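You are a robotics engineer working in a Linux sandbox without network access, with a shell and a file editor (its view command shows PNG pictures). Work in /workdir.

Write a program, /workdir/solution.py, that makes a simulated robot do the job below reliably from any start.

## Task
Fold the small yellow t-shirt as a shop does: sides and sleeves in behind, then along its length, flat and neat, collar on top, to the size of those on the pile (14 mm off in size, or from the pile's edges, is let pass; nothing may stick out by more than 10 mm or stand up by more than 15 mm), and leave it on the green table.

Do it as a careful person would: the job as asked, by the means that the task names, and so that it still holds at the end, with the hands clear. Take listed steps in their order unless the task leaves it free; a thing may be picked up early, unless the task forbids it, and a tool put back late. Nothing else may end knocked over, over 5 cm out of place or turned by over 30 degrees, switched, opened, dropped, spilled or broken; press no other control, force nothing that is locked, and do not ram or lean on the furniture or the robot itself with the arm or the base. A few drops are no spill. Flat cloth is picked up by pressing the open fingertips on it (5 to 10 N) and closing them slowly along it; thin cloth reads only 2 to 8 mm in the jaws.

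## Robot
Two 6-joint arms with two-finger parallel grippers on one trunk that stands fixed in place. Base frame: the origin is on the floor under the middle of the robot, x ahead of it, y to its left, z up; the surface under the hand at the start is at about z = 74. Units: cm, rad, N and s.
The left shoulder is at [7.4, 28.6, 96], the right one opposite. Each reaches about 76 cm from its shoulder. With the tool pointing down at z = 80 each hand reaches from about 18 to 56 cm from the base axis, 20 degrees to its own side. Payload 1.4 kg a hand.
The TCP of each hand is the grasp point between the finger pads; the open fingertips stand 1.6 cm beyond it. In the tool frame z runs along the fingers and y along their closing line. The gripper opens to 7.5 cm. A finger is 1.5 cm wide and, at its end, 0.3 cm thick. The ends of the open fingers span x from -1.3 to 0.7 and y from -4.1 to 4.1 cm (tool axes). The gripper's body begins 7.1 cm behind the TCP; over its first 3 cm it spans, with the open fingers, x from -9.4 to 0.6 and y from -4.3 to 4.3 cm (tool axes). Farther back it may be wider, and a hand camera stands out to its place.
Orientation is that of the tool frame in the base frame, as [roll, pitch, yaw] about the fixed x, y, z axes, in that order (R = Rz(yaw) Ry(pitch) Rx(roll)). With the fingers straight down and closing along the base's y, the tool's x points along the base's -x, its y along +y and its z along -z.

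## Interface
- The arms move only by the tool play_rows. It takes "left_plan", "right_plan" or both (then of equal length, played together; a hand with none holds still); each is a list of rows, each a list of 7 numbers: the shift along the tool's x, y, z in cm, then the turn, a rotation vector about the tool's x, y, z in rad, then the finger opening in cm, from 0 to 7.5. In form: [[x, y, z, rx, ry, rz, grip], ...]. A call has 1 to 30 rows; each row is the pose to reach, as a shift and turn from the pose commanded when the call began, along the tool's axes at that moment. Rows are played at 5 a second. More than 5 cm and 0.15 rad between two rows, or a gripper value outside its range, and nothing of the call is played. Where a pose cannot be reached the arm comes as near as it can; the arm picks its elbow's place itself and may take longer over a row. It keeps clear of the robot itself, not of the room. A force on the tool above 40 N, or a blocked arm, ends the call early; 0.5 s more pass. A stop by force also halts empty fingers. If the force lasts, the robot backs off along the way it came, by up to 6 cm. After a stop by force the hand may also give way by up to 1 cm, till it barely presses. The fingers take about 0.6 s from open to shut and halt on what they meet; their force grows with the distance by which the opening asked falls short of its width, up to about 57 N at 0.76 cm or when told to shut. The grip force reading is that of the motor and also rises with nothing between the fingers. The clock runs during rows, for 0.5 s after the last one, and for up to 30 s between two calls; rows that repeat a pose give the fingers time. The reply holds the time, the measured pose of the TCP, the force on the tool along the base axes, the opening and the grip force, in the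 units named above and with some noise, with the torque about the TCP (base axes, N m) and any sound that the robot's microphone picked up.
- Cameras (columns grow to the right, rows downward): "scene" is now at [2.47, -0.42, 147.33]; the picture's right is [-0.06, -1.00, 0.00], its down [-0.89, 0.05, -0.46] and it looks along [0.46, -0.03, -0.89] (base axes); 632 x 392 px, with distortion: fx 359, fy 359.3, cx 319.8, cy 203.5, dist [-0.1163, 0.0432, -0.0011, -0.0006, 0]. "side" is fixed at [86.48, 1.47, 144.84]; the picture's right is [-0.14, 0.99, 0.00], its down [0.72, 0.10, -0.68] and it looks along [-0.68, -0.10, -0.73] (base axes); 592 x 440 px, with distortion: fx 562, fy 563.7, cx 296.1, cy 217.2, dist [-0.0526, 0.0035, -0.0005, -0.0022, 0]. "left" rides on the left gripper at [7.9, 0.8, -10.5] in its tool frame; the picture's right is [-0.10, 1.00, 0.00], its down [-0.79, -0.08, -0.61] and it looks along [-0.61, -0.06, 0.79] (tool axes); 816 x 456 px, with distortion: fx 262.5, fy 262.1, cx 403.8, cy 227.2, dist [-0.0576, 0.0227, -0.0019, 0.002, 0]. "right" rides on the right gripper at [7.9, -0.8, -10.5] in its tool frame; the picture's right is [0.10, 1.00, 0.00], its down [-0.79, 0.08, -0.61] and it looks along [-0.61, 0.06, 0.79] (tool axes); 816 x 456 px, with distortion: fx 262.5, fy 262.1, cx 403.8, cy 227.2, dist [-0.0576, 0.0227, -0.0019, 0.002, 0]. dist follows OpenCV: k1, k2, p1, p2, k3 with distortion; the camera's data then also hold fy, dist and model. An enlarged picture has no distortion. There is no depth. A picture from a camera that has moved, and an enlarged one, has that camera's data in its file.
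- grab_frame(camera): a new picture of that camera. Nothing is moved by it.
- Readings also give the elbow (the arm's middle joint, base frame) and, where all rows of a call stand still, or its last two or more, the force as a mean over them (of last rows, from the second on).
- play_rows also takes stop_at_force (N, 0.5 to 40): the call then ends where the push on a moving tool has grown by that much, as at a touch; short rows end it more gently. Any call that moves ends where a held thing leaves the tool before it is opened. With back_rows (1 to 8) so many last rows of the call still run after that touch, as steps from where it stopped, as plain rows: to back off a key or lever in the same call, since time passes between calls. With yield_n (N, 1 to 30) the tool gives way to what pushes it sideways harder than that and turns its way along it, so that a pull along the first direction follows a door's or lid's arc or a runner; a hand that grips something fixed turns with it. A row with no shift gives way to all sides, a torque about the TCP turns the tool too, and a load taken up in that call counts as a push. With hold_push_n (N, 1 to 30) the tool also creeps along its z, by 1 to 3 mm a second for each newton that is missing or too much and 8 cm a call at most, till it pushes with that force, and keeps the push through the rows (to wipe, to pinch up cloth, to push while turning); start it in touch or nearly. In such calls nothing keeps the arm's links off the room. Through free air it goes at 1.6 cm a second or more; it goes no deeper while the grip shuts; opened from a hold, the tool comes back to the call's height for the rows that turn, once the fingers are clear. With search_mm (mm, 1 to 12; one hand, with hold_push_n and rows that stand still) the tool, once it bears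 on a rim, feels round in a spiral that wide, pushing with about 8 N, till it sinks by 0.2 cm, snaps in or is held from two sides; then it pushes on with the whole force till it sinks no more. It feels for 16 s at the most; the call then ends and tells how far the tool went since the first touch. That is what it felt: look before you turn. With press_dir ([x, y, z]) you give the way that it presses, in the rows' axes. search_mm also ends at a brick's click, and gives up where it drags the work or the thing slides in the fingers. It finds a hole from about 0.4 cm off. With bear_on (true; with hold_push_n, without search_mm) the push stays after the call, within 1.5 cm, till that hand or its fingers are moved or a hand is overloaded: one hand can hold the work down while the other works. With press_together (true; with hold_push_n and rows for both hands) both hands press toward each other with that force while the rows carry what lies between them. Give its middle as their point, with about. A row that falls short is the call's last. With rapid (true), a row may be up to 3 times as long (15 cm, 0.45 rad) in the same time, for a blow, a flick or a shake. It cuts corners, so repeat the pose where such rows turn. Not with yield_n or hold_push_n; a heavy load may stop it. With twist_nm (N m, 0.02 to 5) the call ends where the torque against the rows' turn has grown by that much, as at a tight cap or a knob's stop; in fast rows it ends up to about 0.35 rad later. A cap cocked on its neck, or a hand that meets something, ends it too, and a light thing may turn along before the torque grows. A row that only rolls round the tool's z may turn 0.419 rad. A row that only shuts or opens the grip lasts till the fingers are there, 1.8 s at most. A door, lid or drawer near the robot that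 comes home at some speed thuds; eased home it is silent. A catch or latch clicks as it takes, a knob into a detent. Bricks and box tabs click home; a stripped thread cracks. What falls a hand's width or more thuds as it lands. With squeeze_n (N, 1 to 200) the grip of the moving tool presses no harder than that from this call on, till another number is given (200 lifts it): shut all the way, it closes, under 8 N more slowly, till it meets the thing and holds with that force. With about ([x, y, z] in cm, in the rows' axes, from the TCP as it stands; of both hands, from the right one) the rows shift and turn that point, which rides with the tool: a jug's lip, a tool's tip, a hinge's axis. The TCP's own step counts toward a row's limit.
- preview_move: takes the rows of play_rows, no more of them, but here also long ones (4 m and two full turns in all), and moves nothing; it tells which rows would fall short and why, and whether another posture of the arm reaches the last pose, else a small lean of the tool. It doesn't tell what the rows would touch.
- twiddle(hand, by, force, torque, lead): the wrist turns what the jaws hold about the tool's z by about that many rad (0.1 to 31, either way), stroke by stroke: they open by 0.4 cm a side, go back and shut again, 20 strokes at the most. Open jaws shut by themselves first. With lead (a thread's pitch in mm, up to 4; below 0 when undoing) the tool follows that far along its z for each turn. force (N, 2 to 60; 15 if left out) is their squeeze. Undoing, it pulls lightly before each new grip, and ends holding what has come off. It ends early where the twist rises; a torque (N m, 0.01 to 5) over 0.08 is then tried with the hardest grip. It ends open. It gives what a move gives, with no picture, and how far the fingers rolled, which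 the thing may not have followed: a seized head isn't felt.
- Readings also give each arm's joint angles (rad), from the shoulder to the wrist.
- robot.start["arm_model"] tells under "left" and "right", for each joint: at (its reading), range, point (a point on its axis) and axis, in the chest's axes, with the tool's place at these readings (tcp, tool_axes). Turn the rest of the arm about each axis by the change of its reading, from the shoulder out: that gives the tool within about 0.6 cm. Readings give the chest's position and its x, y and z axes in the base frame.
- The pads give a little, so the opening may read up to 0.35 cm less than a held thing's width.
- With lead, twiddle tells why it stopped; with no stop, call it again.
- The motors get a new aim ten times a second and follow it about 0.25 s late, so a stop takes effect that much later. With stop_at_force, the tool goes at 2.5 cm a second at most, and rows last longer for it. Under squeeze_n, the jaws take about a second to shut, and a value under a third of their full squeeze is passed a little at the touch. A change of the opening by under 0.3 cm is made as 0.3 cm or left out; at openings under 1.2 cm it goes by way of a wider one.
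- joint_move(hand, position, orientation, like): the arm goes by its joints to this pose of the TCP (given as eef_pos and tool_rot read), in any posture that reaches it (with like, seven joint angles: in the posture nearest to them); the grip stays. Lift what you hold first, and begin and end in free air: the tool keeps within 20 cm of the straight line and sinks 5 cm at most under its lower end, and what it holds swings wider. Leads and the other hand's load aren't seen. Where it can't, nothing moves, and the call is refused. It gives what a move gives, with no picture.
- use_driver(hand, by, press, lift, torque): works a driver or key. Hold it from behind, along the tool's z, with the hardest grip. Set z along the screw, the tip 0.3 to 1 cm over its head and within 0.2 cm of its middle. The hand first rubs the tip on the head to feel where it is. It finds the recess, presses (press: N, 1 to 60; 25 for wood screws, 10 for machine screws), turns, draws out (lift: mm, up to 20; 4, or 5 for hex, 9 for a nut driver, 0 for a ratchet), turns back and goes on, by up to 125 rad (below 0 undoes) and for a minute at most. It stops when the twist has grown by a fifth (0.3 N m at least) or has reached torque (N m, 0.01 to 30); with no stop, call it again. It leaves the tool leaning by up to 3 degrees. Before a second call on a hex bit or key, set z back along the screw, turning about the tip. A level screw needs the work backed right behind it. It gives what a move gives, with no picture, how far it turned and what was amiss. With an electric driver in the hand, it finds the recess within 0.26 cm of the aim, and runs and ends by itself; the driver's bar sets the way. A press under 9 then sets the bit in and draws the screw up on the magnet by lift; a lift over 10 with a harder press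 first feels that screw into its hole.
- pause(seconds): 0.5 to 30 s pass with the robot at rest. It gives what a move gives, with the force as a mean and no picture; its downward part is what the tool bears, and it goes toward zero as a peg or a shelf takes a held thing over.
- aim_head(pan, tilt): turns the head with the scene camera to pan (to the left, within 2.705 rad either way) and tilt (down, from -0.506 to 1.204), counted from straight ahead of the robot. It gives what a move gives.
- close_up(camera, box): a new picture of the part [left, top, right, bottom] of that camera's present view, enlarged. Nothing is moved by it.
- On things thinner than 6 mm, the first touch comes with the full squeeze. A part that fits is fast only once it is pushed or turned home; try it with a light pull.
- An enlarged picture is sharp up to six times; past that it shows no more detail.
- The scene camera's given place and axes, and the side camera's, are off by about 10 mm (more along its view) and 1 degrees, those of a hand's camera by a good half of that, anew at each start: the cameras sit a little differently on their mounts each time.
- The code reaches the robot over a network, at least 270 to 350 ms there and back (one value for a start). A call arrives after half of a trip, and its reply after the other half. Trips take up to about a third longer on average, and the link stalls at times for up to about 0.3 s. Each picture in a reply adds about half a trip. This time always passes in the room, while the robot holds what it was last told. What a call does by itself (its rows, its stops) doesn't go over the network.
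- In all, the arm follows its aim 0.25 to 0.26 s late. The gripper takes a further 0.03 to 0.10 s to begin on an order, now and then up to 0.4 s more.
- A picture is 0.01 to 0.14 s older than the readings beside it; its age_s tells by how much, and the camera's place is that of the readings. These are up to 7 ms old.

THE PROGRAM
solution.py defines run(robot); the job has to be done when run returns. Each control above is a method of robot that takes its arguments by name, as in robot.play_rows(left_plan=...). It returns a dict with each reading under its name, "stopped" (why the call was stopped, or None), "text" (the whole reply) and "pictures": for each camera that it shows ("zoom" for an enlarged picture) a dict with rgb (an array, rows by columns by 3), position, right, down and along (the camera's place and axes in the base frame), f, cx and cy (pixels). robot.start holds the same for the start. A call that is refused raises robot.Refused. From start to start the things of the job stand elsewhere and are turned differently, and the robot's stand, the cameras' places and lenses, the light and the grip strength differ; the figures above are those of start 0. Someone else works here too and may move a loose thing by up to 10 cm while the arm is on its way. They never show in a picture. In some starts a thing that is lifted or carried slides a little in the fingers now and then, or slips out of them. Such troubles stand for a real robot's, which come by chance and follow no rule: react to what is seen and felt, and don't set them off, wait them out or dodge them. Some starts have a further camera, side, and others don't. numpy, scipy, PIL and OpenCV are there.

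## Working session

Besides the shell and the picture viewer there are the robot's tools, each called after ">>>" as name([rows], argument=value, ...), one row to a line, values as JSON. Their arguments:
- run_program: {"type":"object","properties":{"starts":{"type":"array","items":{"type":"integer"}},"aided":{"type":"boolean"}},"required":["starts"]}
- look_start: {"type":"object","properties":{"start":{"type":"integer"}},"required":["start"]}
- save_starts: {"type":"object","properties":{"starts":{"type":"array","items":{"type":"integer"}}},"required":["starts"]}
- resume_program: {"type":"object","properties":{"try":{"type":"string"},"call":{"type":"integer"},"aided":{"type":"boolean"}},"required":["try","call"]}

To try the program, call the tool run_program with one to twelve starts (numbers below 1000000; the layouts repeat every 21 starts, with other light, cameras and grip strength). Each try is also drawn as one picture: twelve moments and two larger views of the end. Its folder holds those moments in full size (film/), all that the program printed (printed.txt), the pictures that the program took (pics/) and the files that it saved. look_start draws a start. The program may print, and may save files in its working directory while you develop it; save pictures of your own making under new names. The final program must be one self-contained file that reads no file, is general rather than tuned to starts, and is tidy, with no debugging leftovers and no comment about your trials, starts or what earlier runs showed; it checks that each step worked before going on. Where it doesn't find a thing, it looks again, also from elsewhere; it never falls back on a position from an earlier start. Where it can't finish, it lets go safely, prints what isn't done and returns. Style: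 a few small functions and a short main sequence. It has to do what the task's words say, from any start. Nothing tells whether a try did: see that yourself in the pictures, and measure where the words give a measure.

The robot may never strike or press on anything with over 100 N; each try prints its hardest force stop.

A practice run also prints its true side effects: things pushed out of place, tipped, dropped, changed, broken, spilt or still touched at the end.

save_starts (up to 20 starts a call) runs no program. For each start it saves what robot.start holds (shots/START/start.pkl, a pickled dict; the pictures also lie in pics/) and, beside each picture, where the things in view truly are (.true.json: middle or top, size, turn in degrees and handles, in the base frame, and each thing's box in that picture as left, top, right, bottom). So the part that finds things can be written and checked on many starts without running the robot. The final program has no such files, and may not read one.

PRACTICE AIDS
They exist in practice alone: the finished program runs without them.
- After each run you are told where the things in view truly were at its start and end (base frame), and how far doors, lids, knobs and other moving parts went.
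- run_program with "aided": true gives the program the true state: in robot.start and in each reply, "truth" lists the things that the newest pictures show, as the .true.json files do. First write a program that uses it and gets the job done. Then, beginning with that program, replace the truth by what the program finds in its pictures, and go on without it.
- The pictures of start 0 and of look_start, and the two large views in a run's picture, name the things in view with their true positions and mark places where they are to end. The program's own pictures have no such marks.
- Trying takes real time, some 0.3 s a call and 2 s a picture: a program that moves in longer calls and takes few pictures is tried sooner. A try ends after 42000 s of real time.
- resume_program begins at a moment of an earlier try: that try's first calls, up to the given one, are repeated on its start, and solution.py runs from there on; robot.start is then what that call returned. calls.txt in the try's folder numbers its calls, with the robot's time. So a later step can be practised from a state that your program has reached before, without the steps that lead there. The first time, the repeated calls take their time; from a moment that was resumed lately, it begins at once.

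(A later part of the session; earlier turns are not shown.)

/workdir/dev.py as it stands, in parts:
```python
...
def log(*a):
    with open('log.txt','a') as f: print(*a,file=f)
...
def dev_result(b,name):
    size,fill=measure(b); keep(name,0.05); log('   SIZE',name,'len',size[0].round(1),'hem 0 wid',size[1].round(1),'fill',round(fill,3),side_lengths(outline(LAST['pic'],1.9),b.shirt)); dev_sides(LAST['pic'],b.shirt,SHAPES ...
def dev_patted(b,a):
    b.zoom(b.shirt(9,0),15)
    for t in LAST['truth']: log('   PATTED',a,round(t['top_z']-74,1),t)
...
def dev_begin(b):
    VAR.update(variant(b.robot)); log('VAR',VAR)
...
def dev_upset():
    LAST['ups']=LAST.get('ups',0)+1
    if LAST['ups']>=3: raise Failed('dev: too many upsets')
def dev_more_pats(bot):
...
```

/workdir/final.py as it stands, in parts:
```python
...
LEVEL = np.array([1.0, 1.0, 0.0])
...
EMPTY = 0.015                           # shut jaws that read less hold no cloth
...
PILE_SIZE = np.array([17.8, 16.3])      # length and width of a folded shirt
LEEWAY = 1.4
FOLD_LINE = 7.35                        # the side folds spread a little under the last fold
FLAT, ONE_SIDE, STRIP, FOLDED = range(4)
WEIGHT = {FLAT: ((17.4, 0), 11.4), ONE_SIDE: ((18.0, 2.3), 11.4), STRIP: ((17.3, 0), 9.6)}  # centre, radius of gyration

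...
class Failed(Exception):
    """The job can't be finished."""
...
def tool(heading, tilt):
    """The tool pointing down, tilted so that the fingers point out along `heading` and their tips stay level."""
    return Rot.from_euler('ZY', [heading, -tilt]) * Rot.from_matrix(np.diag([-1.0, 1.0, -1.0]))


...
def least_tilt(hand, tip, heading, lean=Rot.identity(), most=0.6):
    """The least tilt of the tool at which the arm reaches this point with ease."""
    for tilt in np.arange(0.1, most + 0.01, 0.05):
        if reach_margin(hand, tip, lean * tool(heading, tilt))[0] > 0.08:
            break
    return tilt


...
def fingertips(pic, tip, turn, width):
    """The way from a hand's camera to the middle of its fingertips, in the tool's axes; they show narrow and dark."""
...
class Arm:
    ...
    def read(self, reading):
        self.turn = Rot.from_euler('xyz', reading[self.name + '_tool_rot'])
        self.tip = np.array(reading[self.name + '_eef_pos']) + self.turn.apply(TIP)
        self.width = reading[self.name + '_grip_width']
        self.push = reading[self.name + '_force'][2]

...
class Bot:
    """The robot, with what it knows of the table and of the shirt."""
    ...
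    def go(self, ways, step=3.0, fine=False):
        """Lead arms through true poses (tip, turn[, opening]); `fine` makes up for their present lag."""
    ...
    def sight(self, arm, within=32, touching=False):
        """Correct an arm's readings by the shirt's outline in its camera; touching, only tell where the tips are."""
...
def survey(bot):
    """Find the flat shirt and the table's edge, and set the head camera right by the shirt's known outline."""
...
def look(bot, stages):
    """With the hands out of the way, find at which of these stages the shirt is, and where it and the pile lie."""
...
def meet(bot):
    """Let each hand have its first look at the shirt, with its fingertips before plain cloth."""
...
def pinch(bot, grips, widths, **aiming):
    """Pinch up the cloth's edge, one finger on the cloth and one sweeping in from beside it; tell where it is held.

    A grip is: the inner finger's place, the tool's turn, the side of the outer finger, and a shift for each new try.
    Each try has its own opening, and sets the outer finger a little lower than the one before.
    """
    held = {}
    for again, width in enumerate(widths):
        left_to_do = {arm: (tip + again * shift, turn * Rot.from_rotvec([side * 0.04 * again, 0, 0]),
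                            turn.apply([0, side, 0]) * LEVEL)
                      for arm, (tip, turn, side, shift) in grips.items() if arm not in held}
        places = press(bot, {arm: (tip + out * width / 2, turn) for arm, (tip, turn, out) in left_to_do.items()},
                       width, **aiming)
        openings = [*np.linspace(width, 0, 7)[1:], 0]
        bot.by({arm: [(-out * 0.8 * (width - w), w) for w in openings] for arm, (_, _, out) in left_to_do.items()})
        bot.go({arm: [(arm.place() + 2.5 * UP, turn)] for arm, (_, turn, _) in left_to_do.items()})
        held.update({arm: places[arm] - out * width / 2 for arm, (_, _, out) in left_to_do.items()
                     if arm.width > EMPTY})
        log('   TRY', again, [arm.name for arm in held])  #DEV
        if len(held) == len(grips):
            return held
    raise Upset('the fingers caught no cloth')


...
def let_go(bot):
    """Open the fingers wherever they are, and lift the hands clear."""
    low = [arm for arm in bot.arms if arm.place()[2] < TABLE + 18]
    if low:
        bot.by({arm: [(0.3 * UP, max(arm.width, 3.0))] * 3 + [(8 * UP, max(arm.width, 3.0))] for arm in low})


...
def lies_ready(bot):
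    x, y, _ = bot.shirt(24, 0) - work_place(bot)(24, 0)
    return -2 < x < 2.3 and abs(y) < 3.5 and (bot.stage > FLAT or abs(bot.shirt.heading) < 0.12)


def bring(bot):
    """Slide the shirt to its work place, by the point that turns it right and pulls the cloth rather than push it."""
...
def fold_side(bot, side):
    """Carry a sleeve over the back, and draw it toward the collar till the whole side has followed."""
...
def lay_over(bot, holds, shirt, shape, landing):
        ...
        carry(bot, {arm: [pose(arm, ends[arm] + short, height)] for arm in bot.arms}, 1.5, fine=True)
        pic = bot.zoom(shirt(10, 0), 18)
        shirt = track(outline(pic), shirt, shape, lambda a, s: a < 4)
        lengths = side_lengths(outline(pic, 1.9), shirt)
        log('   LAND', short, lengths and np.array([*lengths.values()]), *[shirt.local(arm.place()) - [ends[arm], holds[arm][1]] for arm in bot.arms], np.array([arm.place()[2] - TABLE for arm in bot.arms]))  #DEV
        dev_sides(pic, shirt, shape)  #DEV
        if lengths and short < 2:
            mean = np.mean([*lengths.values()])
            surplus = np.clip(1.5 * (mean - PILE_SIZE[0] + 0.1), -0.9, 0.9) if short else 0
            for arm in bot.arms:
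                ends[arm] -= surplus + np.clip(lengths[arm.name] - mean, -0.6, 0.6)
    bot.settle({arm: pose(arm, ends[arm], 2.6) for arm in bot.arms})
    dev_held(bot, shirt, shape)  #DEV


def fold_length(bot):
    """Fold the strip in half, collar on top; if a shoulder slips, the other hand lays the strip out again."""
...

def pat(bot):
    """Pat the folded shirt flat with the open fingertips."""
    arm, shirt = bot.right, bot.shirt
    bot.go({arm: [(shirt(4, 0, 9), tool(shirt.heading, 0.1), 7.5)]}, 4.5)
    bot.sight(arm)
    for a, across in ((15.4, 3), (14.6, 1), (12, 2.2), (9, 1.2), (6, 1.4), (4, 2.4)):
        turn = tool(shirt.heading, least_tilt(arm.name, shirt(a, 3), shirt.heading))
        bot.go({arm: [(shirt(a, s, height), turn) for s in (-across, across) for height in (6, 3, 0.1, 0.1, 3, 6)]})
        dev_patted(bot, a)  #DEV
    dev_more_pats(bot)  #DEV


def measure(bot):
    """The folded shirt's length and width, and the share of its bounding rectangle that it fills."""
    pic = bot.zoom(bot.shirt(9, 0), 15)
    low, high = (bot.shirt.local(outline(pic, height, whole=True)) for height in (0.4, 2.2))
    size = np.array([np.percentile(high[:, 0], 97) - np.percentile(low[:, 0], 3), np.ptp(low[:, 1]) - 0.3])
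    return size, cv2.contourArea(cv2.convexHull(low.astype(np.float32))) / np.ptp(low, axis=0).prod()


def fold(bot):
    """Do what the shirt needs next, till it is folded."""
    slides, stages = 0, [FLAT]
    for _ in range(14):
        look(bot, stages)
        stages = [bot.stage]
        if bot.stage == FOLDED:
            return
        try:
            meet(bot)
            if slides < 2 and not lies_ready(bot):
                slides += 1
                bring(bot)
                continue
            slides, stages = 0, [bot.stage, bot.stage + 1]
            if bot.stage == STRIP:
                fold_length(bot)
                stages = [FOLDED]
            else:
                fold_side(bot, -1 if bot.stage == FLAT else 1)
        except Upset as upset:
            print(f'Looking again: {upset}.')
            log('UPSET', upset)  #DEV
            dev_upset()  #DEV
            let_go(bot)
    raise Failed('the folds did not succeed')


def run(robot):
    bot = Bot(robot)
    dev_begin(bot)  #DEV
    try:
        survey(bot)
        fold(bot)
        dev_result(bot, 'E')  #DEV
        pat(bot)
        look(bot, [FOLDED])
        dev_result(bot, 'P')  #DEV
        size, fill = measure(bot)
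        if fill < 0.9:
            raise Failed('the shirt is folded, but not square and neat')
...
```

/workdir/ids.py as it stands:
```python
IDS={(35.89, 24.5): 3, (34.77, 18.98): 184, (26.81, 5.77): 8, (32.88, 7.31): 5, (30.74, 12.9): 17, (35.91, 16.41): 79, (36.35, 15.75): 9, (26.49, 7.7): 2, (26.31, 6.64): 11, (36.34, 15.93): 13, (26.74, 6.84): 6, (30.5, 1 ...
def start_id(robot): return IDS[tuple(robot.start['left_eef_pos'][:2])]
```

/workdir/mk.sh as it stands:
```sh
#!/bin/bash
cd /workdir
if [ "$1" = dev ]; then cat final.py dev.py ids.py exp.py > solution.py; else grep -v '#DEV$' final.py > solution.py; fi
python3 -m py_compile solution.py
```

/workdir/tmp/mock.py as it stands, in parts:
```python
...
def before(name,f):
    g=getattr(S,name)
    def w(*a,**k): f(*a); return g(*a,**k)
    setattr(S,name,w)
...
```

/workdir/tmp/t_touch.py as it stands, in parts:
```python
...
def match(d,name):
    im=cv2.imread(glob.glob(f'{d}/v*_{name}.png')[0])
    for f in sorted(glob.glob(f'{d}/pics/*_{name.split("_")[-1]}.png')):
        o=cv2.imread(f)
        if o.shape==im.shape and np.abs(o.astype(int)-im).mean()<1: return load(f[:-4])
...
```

```bash
cd /workdir && cat > tmp/shr.py <<'E'
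import glob,re,sys
for d in sorted(glob.glob('runs/02[0-9]_start*')):
    try: L=open(d+'/log.txt').read().split('\n')
    except: continue
    out=[];on=False;buf=[]
    for l in L:
        if 'fold_length' in l: on=True
        if 'CORNERS' in l or 'UPSET' in l:
            if on and buf: out.append(buf)
            on=False;buf=[]
        if on:
            m=re.match(r"\s+TRY (\d) (.*)",l)
            if m: buf.append(''.join(x[0] for x in eval(m.group(2))) or '-')
    if any(len(b)>1 for b in out): print(d[5:],out)
    else: print(d[5:],'ok',len(out)) if '-v' in sys.argv else None
E
python3 tmp/shr.py; python3 tmp/shr.py -v | wc -l
```

```text
021_start19 [['lr'], ['l', 'l', 'l']]
022_start11 [['l', 'lr']]
023_start1040 [['l', 'lr']]
026_start1058 [['l', 'l', 'l'], ['l', 'l', 'l'], ['l', 'l', 'l'], ['l', 'l', 'l'], ['l', 'l', 'l'], ['l', 'l', 'l'], ['l', 'l', 'l'], ['l', 'l', 'l']]
027_start1082 [['r', 'r', 'r'], ['r', 'r', 'r'], ['lr']]
80
```

```bash
cd /workdir && sed -n 138,258p runs/027_start1082/log.txt | cut -c1-150 | grep -E " l tip|left|MISS|TRY|AT" | head -60; ls runs/027_start1082/pics | grep -v json | tr '\n' ' '
```

```text
   AT S1 [26.49  0.64 -0.04] pile -42.7
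[169s/3295] fold_length l tip [40.87 11.4  85.22] F [-0.1, 0.0, 0.6] w 4.71
   sight left  at [41.52 10.28 84.99] off [ 2.21 -0.19 -0.23] turn [ 2.6 -0.6  3.2] q 0.8 n 557
[178s/3312] press l tip [61.62  5.21 79.08] F [1.0, -0.3, 1.4] w 4.71
   sight left  at [61.72  5.52 78.45] off [ 2.32  0.12 -0.85] turn [ 3.1 -2.3  2. ] q 0.96 n 426
[184s/3327] touch l tip [61.05  6.14 75.99] F [-0.6, 0.6, 0.2] w 4.71
[186s/3353] touch l tip [60.93  6.07 73.49] F [0.8, 1.4, 4.7] w 4.71
   MISS [ 0.49 -0.38  0.  ] [0.14 0.34 0.  ]
[188s/3408] pinch l tip [59.24  4.28 73.42] F [2.2, 0.8, 3.4] w 0.0
[190s/3437] pinch l tip [59.52  4.3  76.3 ] F [-3.0, 1.0, -0.2] w 0.0
   TRY 0 ['right']
[191s/3475] press l tip [61.7   5.21 78.94] F [2.1, -1.1, 1.6] w 5.64
   sight left  at [61.07  5.29 78.72] off [ 1.69  0.2  -1.08] turn [ 3.6 -2.6  0.2] q 0.92 n 400
[195s/3602] touch l tip [60.9   5.74 75.74] F [-3.0, 0.7, 0.4] w 5.64
[197s/3662] touch l tip [60.73  6.31 73.36] F [-1.2, 0.3, 6.7] w 5.62
   MISS [ 0.79 -0.82  0.  ]
[199s/3739] pinch l tip [59.59  5.06 73.1 ] F [3.3, 0.6, 1.9] w 0.0
[201s/3777] pinch l tip [59.61  4.71 76.2 ] F [-2.5, 1.6, 0.0] w 0.0
   TRY 1 ['right']
[202s/3821] press l tip [61.47  5.04 78.66] F [0.8, -0.8, -0.5] w 6.16
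   sight left  at [61.31  4.77 79.08] off [ 1.52 -0.07 -0.65] turn [ 4.3 -2.2 -2. ] q 0.95 n 341
[206s/3931] touch l tip [60.8   5.52 75.2 ] F [0.8, -0.5, -0.5] w 6.16
[208s/3973] touch l tip [61.09  6.04 73.92] F [-0.9, 0.3, 1.0] w 6.16
[209s/4011] touch l tip [61.1   6.09 73.9 ] F [-2.2, 0.1, 6.6] w 6.11
   MISS [ 0.44 -0.86  0.  ]
[212s/4111] pinch l tip [60.1   5.15 73.54] F [2.9, 0.5, 2.9] w 0.0
[213s/4151] pinch l tip [60.17  4.7  76.72] F [-2.9, 0.7, 0.9] w 0.0
   TRY 2 ['right']
[215s/4174] let_go l tip [59.98  5.1  82.67] F [3.0, -1.1, -0.6] w 2.99
[219s/4183] park l tip [30.22 23.61 95.93] F [1.0, 0.2, 0.5] w 2.99
   AT S2 [27.28 -0.51 -0.02] pile -42.7
[226s/4203] fold_length l tip [41.12 10.41 85.39] F [0.6, -0.4, 0.6] w 4.81
   sight left  at [42.27 10.41 86.  ] off [ 2.67 -0.07 -0.05] turn [ 2.8 -0.   1.9] q 0.74 n 575
[235s/4229] press l tip [61.73  5.13 78.93] F [0.5, 0.1, 0.5] w 4.81
   sight left  at [61.9   5.17 78.2 ] off [ 2.85 -0.03 -0.77] turn [ 2.9 -1.7  0.5] q 0.8 n 507
[242s/4248] touch l tip [61.25  5.83 76.01] F [1.1, -1.2, 0.3] w 4.81
[244s/4272] touch l tip [61.13  6.09 73.56] F [-0.3, 0.2, 3.5] w 4.81
[245s/4301] touch l tip [61.4   6.02 73.47] F [0.7, 0.4, 8.2] w 4.81
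   MISS [ 0.28 -0.42  0.  ] [0.16 0.42 0.  ]
[247s/4353] pinch l tip [60.31  4.36 73.6 ] F [2.1, 0.5, 6.3] w 0.0
[249s/4390] pinch l tip [60.74  4.39 76.83] F [-2.2, 0.2, 0.0] w 0.0
   TRY 0 ['right']
[250s/4429] press l tip [62.11  5.32 78.92] F [-1.4, 0.2, 0.6] w 5.62
   sight left  at [61.55  4.97 78.46] off [ 2.29 -0.38 -1.23] turn [ 3.  -1.1 -0.7] q 0.82 n 432
[254s/4586] touch l tip [61.08  5.37 75.87] F [2.5, -1.5, 0.2] w 5.62
[256s/4649] touch l tip [60.9   6.39 73.09] F [0.2, -0.8, 1.3] w 5.62
[258s/4689] touch l tip [60.92  6.43 73.07] F [-2.4, 1.7, 7.4] w 5.59
   MISS [ 0.87 -1.03  0.  ]
[260s/4746] pinch l tip [60.23  5.39 72.9 ] F [3.4, 2.1, 3.0] w 0.0
[261s/4768] pinch l tip [60.3   5.04 76.1 ] F [-2.8, 1.2, 0.7] w 0.0
   TRY 1 ['right']
[263s/4791] press l tip [61.97  5.01 78.94] F [-0.4, -0.8, 1.2] w 6.16
   sight left  at [61.95  4.64 78.78] off [ 2.26 -0.76 -1.39] turn [ 2.1 -0.4 -2.1] q 0.87 n 386
[267s/4826] touch l tip [60.53  5.42 74.3 ] F [-0.4, 0.5, 0.7] w 6.16
[268s/4837] touch l tip [61.51  5.78 74.54] F [-0.2, 0.2, 0.7] w 6.16
[270s/4849] touch l tip [61.3   6.46 73.43] F [0.9, -2.2, 0.2] w 6.16
[271s/4867] touch l tip [61.17  6.65 73.  ] F [-1.7, 0.7, 5.5] w 6.14
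   MISS [ 0.64 -1.51  0.  ]
[273s/4905] pinch l tip [59.86  5.41 72.76] F [2.3, 1.6, 1.9] w 0.0
[275s/4934] pinch l tip [60.11  5.06 76.03] F [-1.1, 0.2, -1.0] w 0.0
000_left.png 000_right.png 000_scene.png 000_side.png 003_scene.png 004_zoom.png 006_scene.png 007_zoom.png 011_left.png 016_right.png 020_right.png 029_scene.png 030_zoom.png 034_right.png 038_right.png 043_right.png 048_zoom.png 051_zoom.png 054_zoom.png 056_zoom.png 062_scene.png 063_zoom.png 064_zoom.png 068_right.png 077_scene.png 078_zoom.png 082_right.png 085_right.png 089_right.png 094_zoom.png 097_zoom.png 100_zoom.png 102_zoom.png 108_scene.png 109_zoom.png 110_zoom.png 114_right.png 122_scene.png 123_zoom.png 127_left.png 129_right.png 132_left.png 135_right.png 143_left.png 151_left.png 160_scene.png 161_zoom.png 164_left.png 167_right.png 170_left.png 172_right.png 181_left.png 190_left.png 200_scene.png 201_zoom.png 204_left.png 206_right.png 210_left.png 212_right.png 220_zoom.png 223_zoom.png 225_zoom.png 227_zoom.png 229_zoom.png 231_zoom.png 235_scene.png 236_zoom.png 237_zoom.png 238_zoom.png 241_right.png 243_zoom.png 245_zoom.png 248_zoom.png 250_zoom.png 252_zoom.png 254_zoom.png 256_scene.png 257_zoom.png 258_zoom.png 259_zoom.png 262_left.png 264_zoom.png 266_zoom.png 268_zoom.png 271_zoom.png 273_zoom.png 275_zoom.png 277_scene.png 278_zoom.png 279_zoom.png 280_zoom.png 281_zoom.png 
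```

```bash
cd /workdir && python3 - <<'E'
import cv2,numpy as np
d='runs/027_start1082/'
ims=[cv2.imread(d+'pics/'+n) for n in ('132_left.png','143_left.png','151_left.png','210_left.png')]
ims=[cv2.resize(i[60:400,130:690],None,fx=1.1,fy=1.1) for i in ims]
top=np.vstack([np.hstack(ims[:2]),np.hstack(ims[2:])])
o=[cv2.imread(d+n) for n in('v08_S1.png','v09_S2.png','v10_S3.png')]
o=[cv2.resize(i[:330,110:430],(410,423)) for i in o]
b=np.hstack(o); b=cv2.resize(b,(top.shape[1],b.shape[0]))
cv2.imwrite('tmp/a.png',np.vstack([top,b]))
E
```

```text
(no output)
```

View /workdir/tmp/a.png

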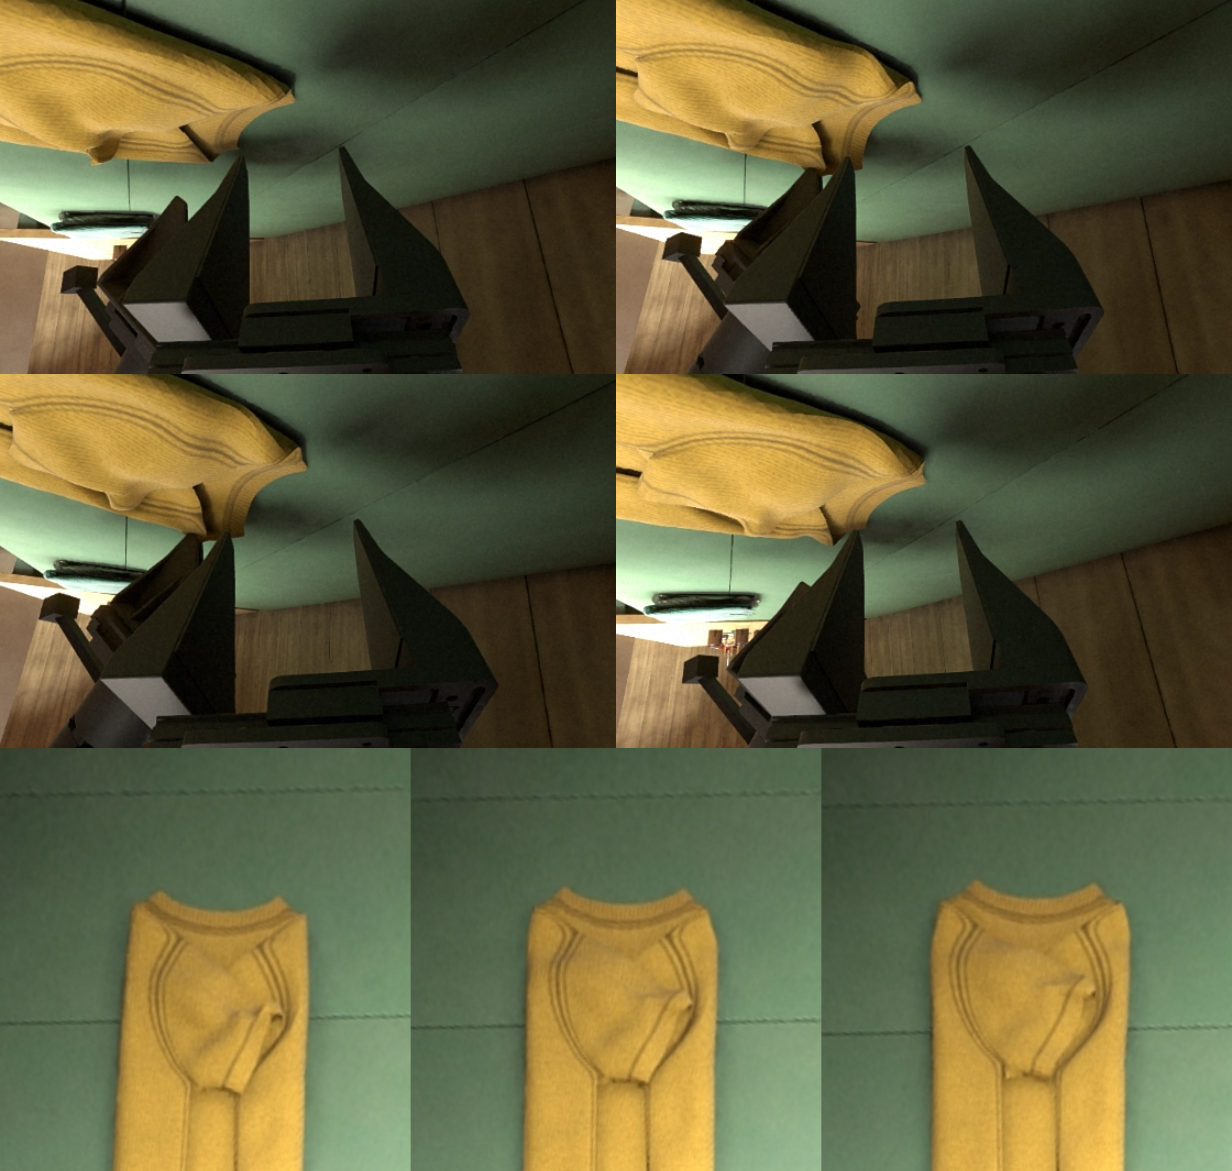

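```bash
cd /workdir && grep -E "truth (P|S3|dra1|lay4|held)" runs/027_start1082/log.txt | cut -c1-420; grep -E "truth (P|dra1)" runs/027_start1081/log.txt | cut -c1-420; python3 - <<'E'
import cv2,numpy as np
d='runs/027_start1082/'
o=[cv2.imread(d+n) for n in('v11_dra1.png','v14_lay3.png','v24_P.png','v25_P_side.png')]
o=[cv2.resize(i,(int(i.shape[1]*480/i.shape[0]),480)) for i in o]
cv2.imwrite('tmp/a.png',np.vstack([np.hstack(o[:2])[:,:940],np.hstack(o[2:])[:,:940]]))
E
```

```text
   truth S3 {'corners': [[30.5, 4.6, 69.6], [30.6, -6.8, 69.0], [60.9, -8.6, 74.4], [61.1, 4.4, 74.4]], 'top_z': 76.8, 'own_corners': [[32.6, -3.1, 69.1], [32.1, 1.0, 69.6], [53.8, -6.2, 76.4], [55.7, 1.1, 75.0]], 'lies_open': 0.47, 'neck': [61.4, -2.5, 74.2]}
   truth dra1 {'corners': [[70.2, 2.7, 82.1], [37.8, 4.8, 74.8], [38.2, -9.4, 74.5], [70.5, -4.8, 81.8]], 'top_z': 82.1, 'own_corners': [[38.5, -4.2, 74.8], [38.4, 0.1, 74.6], [64.0, -5.1, 78.3], [65.1, 1.9, 77.5]], 'lies_open': 0.48, 'neck': [70.8, -1.3, 79.4]}
   truth lay4 {'corners': [[53.7, 5.6, 75.4], [37.7, 4.9, 74.6], [38.2, -9.4, 74.5], [54.0, -9.0, 74.8]], 'top_z': 80.7, 'own_corners': [[38.4, -4.2, 74.8], [38.4, 0.1, 74.7], [46.9, -1.2, 74.5], [45.3, 0.1, 75.9]], 'lies_open': 0.26, 'neck': [39.4, -1.6, 77.7]}
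   truth held {'corners': [[53.6, 5.6, 75.5], [37.7, 4.9, 74.6], [38.2, -9.4, 74.5], [54.0, -9.0, 74.9]], 'top_z': 80.0, 'own_corners': [[38.4, -4.2, 74.8], [38.4, 0.1, 74.7], [46.9, -1.2, 74.5], [45.2, 0.1, 75.9]], 'lies_open': 0.26, 'neck': [39.2, -1.5, 76.9]}
   truth P {'corners': [[53.9, 5.4, 75.3], [37.7, 4.9, 74.5], [38.2, -9.5, 74.4], [54.0, -9.1, 74.7]], 'top_z': 77.3, 'own_corners': [[38.4, -4.2, 74.8], [38.3, 0.1, 74.6], [46.9, -1.2, 74.5], [45.1, 0.2, 75.8]], 'lies_open': 0.28, 'neck': [38.5, -1.8, 75.0]}
   truth dra1 {'corners': [[70.5, 3.4, 79.7], [36.7, 5.5, 74.7], [36.9, -8.8, 74.6], [70.0, -4.8, 80.8]], 'top_z': 80.9, 'own_corners': [[37.2, -3.9, 74.7], [37.3, 0.9, 74.6], [63.9, -4.8, 77.1], [63.3, 3.6, 75.9]], 'lies_open': 0.5, 'neck': [70.3, -0.9, 77.9]}
   truth P {'corners': [[53.0, 6.2, 75.8], [36.2, 5.3, 74.6], [36.8, -9.1, 74.3], [53.7, -8.2, 74.8]], 'top_z': 77.1, 'own_corners': [[36.9, -4.0, 74.8], [36.9, 0.8, 74.6], [48.5, -0.7, 74.5], [45.0, 2.9, 76.1]], 'lies_open': 0.28, 'neck': [38.6, -1.6, 74.9]}
```

View /workdir/tmp/a.png

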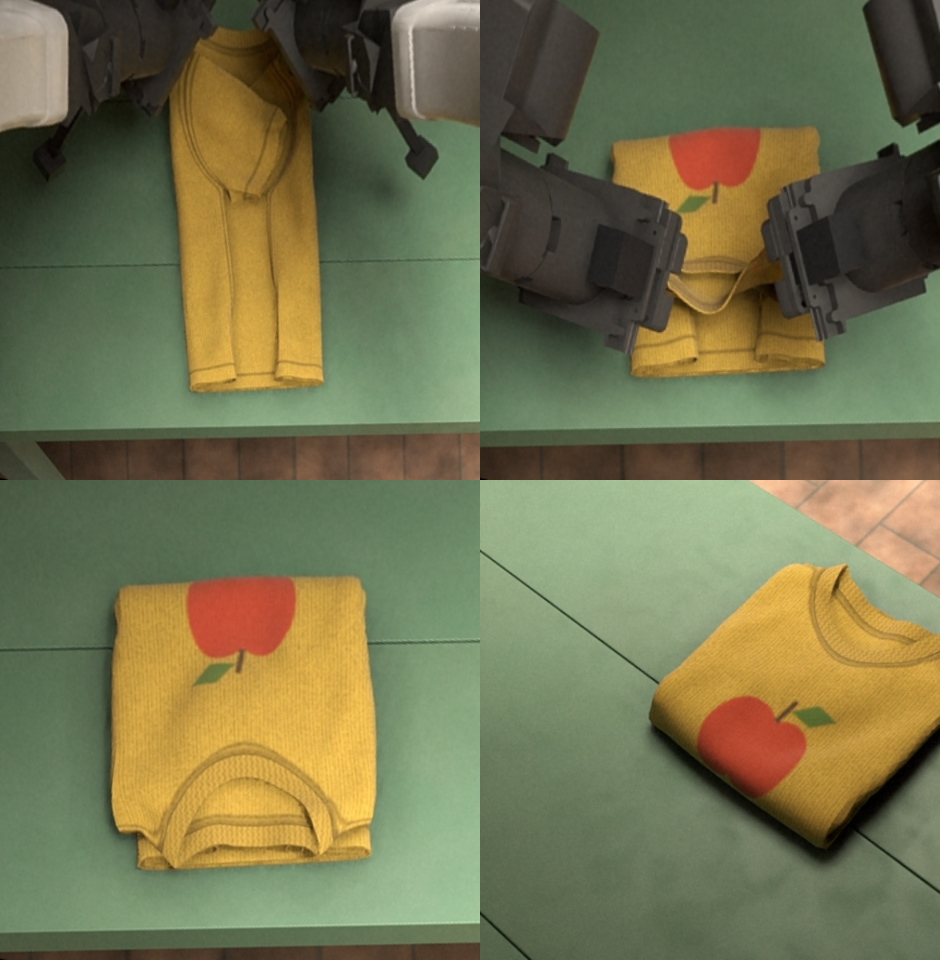

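```bash
cd /workdir && python3 - <<'E'
s=open('final.py').read()
def rep(a,b):
    global s
    assert s.count(a)==1,(s.count(a),a)
    s=s.replace(a,b)
rep('''    A grip is: the inner finger's place, the tool's turn, the side of the outer finger, and a shift for each new try.
    Each try has its own opening, and sets the outer finger a little lower than the one before.
    """
    held = {}
    for again, width in enumerate(widths):
        left_to_do = {arm: (tip + again * shift, turn * Rot.from_rotvec([side * 0.04 * again, 0, 0]),
                            turn.apply([0, side, 0]) * LEVEL)
                      for arm, (tip, turn, side, shift) in grips.items() if arm not in held}
''','''    A grip is: the inner finger's place, the tool's turn, the side of the outer finger, and a shift for each new try.
    Each try has its own opening, makes up for the last one's miss, and sets the outer finger a little lower.
    """
    held, misses = {}, dict.fromkeys(grips, 0)
    for again, width in enumerate(widths):
        left_to_do = {arm: (tip + again * shift + misses[arm], turn * Rot.from_rotvec([side * 0.04 * again, 0, 0]),
                            turn.apply([0, side, 0]) * LEVEL)
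                      for arm, (tip, turn, side, shift) in grips.items() if arm not in held}
''')
rep('''        held.update({arm: places[arm] - out * width / 2 for arm, (_, _, out) in left_to_do.items()
                     if arm.width > EMPTY})
''','''        for arm, (aim, _, out) in left_to_do.items():
            place = places[arm] - out * width / 2
            misses[arm] = np.clip(aim - place, -1, 1) * LEVEL
            if arm.width > EMPTY:
                held[arm] = place
''')
rep("np.clip(1.5 * (mean - PILE_SIZE[0] + 0.1), -0.9, 0.9)","np.clip(1.5 * (mean - PILE_SIZE[0]), -1.5, 0.9)")
rep('''def pat(bot):
    """Pat the folded shirt flat with the open fingertips."""
    arm, shirt = bot.right, bot.shirt
    bot.go({arm: [(shirt(4, 0, 9), tool(shirt.heading, 0.1), 7.5)]}, 4.5)
    bot.sight(arm)
    for a, across in ((15.4, 3), (14.6, 1), (12, 2.2), (9, 1.2), (6, 1.4), (4, 2.4)):
        turn = tool(shirt.heading, least_tilt(arm.name, shirt(a, 3), shirt.heading))
        bot.go({arm: [(shirt(a, s, height), turn) for s in (-across, across) for height in (6, 3, 0.1, 0.1, 3, 6)]})
        dev_patted(bot, a)  #DEV
    dev_more_pats(bot)  #DEV
''','''def pat(bot, arm):
    """Pat the folded shirt flat with the open fingertips, row by row from the fold to the collar."""
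    shirt = bot.shirt
    dev_result(bot, arm.name)  #DEV
    bot.go({arm: [(shirt(4, 0, 9), tool(shirt.heading, 0.15), 7.5)]}, 4.5)
    bot.sight(arm)
    for a, s in PATS[arm.name]:
        turn = tool(shirt.heading, least_tilt(arm.name, shirt(a, -3 * arm.side), shirt.heading))
        bot.go({arm: [(shirt(a, side * s, height), turn)
                      for side in (arm.side, -arm.side) for height in (6, 3, 0.1, 0.1, 3, 6)]})
''')
rep('''FLAT, ONE_SIDE, STRIP, FOLDED = range(4)
''','''PATS = {'right': [(15.4, 3), (14.6, 1), (12, 2.2), (9, 1.2), (6, 1.4), (4, 2.4)],
        'left': [(15.2, 2.6), (13, 1.2), (10.5, 2.4), (7.5, 1.4), (5, 2.8), (3.2, 2.4)]}
FLAT, ONE_SIDE, STRIP, FOLDED = range(4)
''')
i=s.index('def fold(bot):')
s=s[:i]+'''def fold(bot):
    """Do what the shirt needs next, till it is folded and each hand has patted it."""
    slides, stages, to_pat = 0, [FLAT], [bot.left, bot.right]
    for _ in range(17):
        look(bot, stages)
        stages = [bot.stage]
        if not to_pat:
            return
        try:
            meet(bot)
            if bot.stage == FOLDED:
                pat(bot, to_pat[-1])
                to_pat.pop()
            elif slides < 2 and not lies_ready(bot):
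                slides += 1
                bring(bot)
            elif bot.stage == STRIP:
                slides, stages = 0, [STRIP, FOLDED]
                fold_length(bot)
                stages = [FOLDED]
            else:
                slides, stages = 0, [bot.stage, bot.stage + 1]
                fold_side(bot, -1 if bot.stage == FLAT else 1)
        except Upset as upset:
            print(f'Looking again: {upset}.')
            log('UPSET', upset)  #DEV
            dev_upset()  #DEV
            let_go(bot)
    raise Failed('the folds did not succeed')


def run(robot):
    bot = Bot(robot)
    dev_begin(bot)  #DEV
    try:
        survey(bot)
        fold(bot)
        dev_result(bot, 'P')  #DEV
        size, fill = measure(bot)
        if fill < 0.9:
            raise Failed('the shirt is folded, but not square and neat')
        if np.abs(size - PILE_SIZE).max() > LEEWAY:
            raise Failed(f'the shirt is folded, but to {size[0]:.1f} x {size[1]:.1f} cm, not to the size of the pile')
        print(f'Folded to {size[0]:.1f} x {size[1]:.1f} cm.')
    except (Failed, robot.Refused) as reason:
        let_go(bot)
        print(f'Not done: {reason}.')
'''
open('final.py','w').write(s)
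E
cat tmp/mock.py | head -80; ./mk.sh dev && python3 tmp/mock.py 2>&1 | tail -20
```

```text
"""kinematic mock with a drawn shirt: catches run-time errors only"""
import pickle,os,sys,cv2,numpy as np
sys.path.insert(0,'/workdir'); os.chdir('/workdir/tmp'); open('log.txt','w').close()
import solution as S
from scipy.spatial.transform import Rotation as Rot
ORD=np.array(S.HALF_SHIRT+[(a,-s) for a,s in S.HALF_SHIRT[::-1]]); ORD=np.vstack([np.linspace(a,b,20) for a,b in zip(ORD,ORD[1:])])
class M:
    class Refused(Exception): pass
    def __init__(m,n):
        m.start=pickle.load(open(f'/workdir/shots/{n}/start.pkl','rb')); st=m.start; m.t=0
        m.p={h:[np.array(st[h+'_eef_pos']),Rot.from_euler('xyz',st[h+'_tool_rot']),7.5] for h in S.SIDE}
        m.cam={h:(m.p[h][1].inv().apply(st['pictures'][h]['position']-m.p[h][0]),[m.p[h][1].inv().apply(st['pictures'][h][k]) for k in('right','down','along')]) for h in S.SIDE}
        m.F=S.Frame(36,-12,0.2); m.stage=0; m.edge=33.5; m.scene=dict(st['pictures']['scene'])
    def draw(m,p,W,H):
        im=np.zeros((H,W,3),np.uint8); im[:]=(120,80,70)
        def poly(P,c):
            P=np.array(P); P=P[(P-p['position'])@p['along']>3]
            if len(P)>2: cv2.fillPoly(im,[np.clip(S.project({**p,'dist':None},P),-5000,5000).astype(np.int32)],c)
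        e=m.edge-1.45; poly(np.vstack([np.linspace(a,b,60) for a,b in zip([[e,30,74],[95,30,74],[95,-80,74],[e,-80,74]],[[95,30,74],[95,-80,74],[e,-80,74],[e,30,74]])]),(100,130,100))
        poly([[40,-48,77],[56,-48,77],[56,-65,77],[40,-65,77]],(90,140,170))
        poly([m.F(a,s,0.4) for a,s in np.clip(ORD,[0,[-99,-7.6,-7.6,-8][m.stage]],[[99,99,99,18][m.stage],[99,99,7.6,8][m.stage]])],(220,170,50)); return {**p,'rgb':im,'dist':None,'fy':p['f']}
    def camera(m,c):
        if c in('scene','side'): return m.scene if c=='scene' else m.start['pictures']['side']
        P,R,_=m.p[c]; o,ax=m.cam[c]; return {**m.start['pictures'][c],'position':P+R.apply(o),**{k:R.apply(a) for k,a in zip(('right','down','along'),ax)}}
    def grab_frame(m,camera):
        p=m.camera(camera); return {'pictures':{camera:m.draw(p,*p['rgb'].shape[1::-1])}}
    def close_up(m,camera,box):
        p=m.camera(camera); k=800/(box[2]-box[0]); q={**p,'f':p['f']*k,'fy':p['f']*k,'cx':(p['cx']-box[0])*k,'cy':(p['cy']-box[1])*k}
        return {'pictures':{'zoom':m.draw(q,800,int((box[3]-box[1])*k))}}
    def pause(m,seconds): return {}
    def aim_head(m,pan,tilt):
        R=Rot.from_euler('ZY',[pan,tilt]); m.scene.update(right=R.apply([0,-1,0]),down=R.apply([0,0,-1]),along=R.apply([1,0,0]))
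    def play_rows(m,**kw):
        for h in S.SIDE:
            rows=kw.get(h+'_plan')
            if not rows: continue
            assert 1<=len(rows)<=30; A=np.array([[0]*7]+rows); assert np.linalg.norm(np.diff(A[:,:3],axis=0),axis=1).max()<5,A
            assert max((Rot.from_rotvec(a[3:6]).inv()*Rot.from_rotvec(b[3:6])).magnitude() for a,b in zip(A,A[1:]))<.15
            P,R,_=m.p[h]; r=np.array(rows[-1]); m.p[h]=[P+R.apply(r[:3]),R*Rot.from_rotvec(r[3:6]),max(r[6],0.1)]
        m.t+=len(rows or kw['left_plan'])*.2+1; out={'stopped':None,'text':'','t':m.t}
        for h,(P,R,w) in m.p.items(): out.update({h+'_eef_pos':list(P),h+'_tool_rot':list(R.as_euler('xyz')),h+'_grip_width':w,h+'_force':[0,0,7 if P[2]<76 else 0]})
        return out
m=M(5)
def after(name,f):
    g=getattr(S,name)
    def w(*a,**k): r=g(*a,**k); f(*a); return r
    setattr(S,name,w)
def before(name,f):
    g=getattr(S,name)
    def w(*a,**k): f(*a); return g(*a,**k)
    setattr(S,name,w)
after('slide',lambda b,p,f:setattr(m,'F',f[-1])); after('pinch',lambda b,g,w:setattr(m,'stage',min(2,m.stage+1)))
before('draw_out',lambda b,h:setattr(m,'F',S.Frame(36,0,0))); after('draw_out',lambda b,h:setattr(m,'stage',3))
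try: S.run(m); print(m.t)
finally: cv2.imwrite("m.png",S.LAST["pic"]["rgb"][...,::-1])
Folded to 16.8 x 15.8 cm.
218.39999999999998
```

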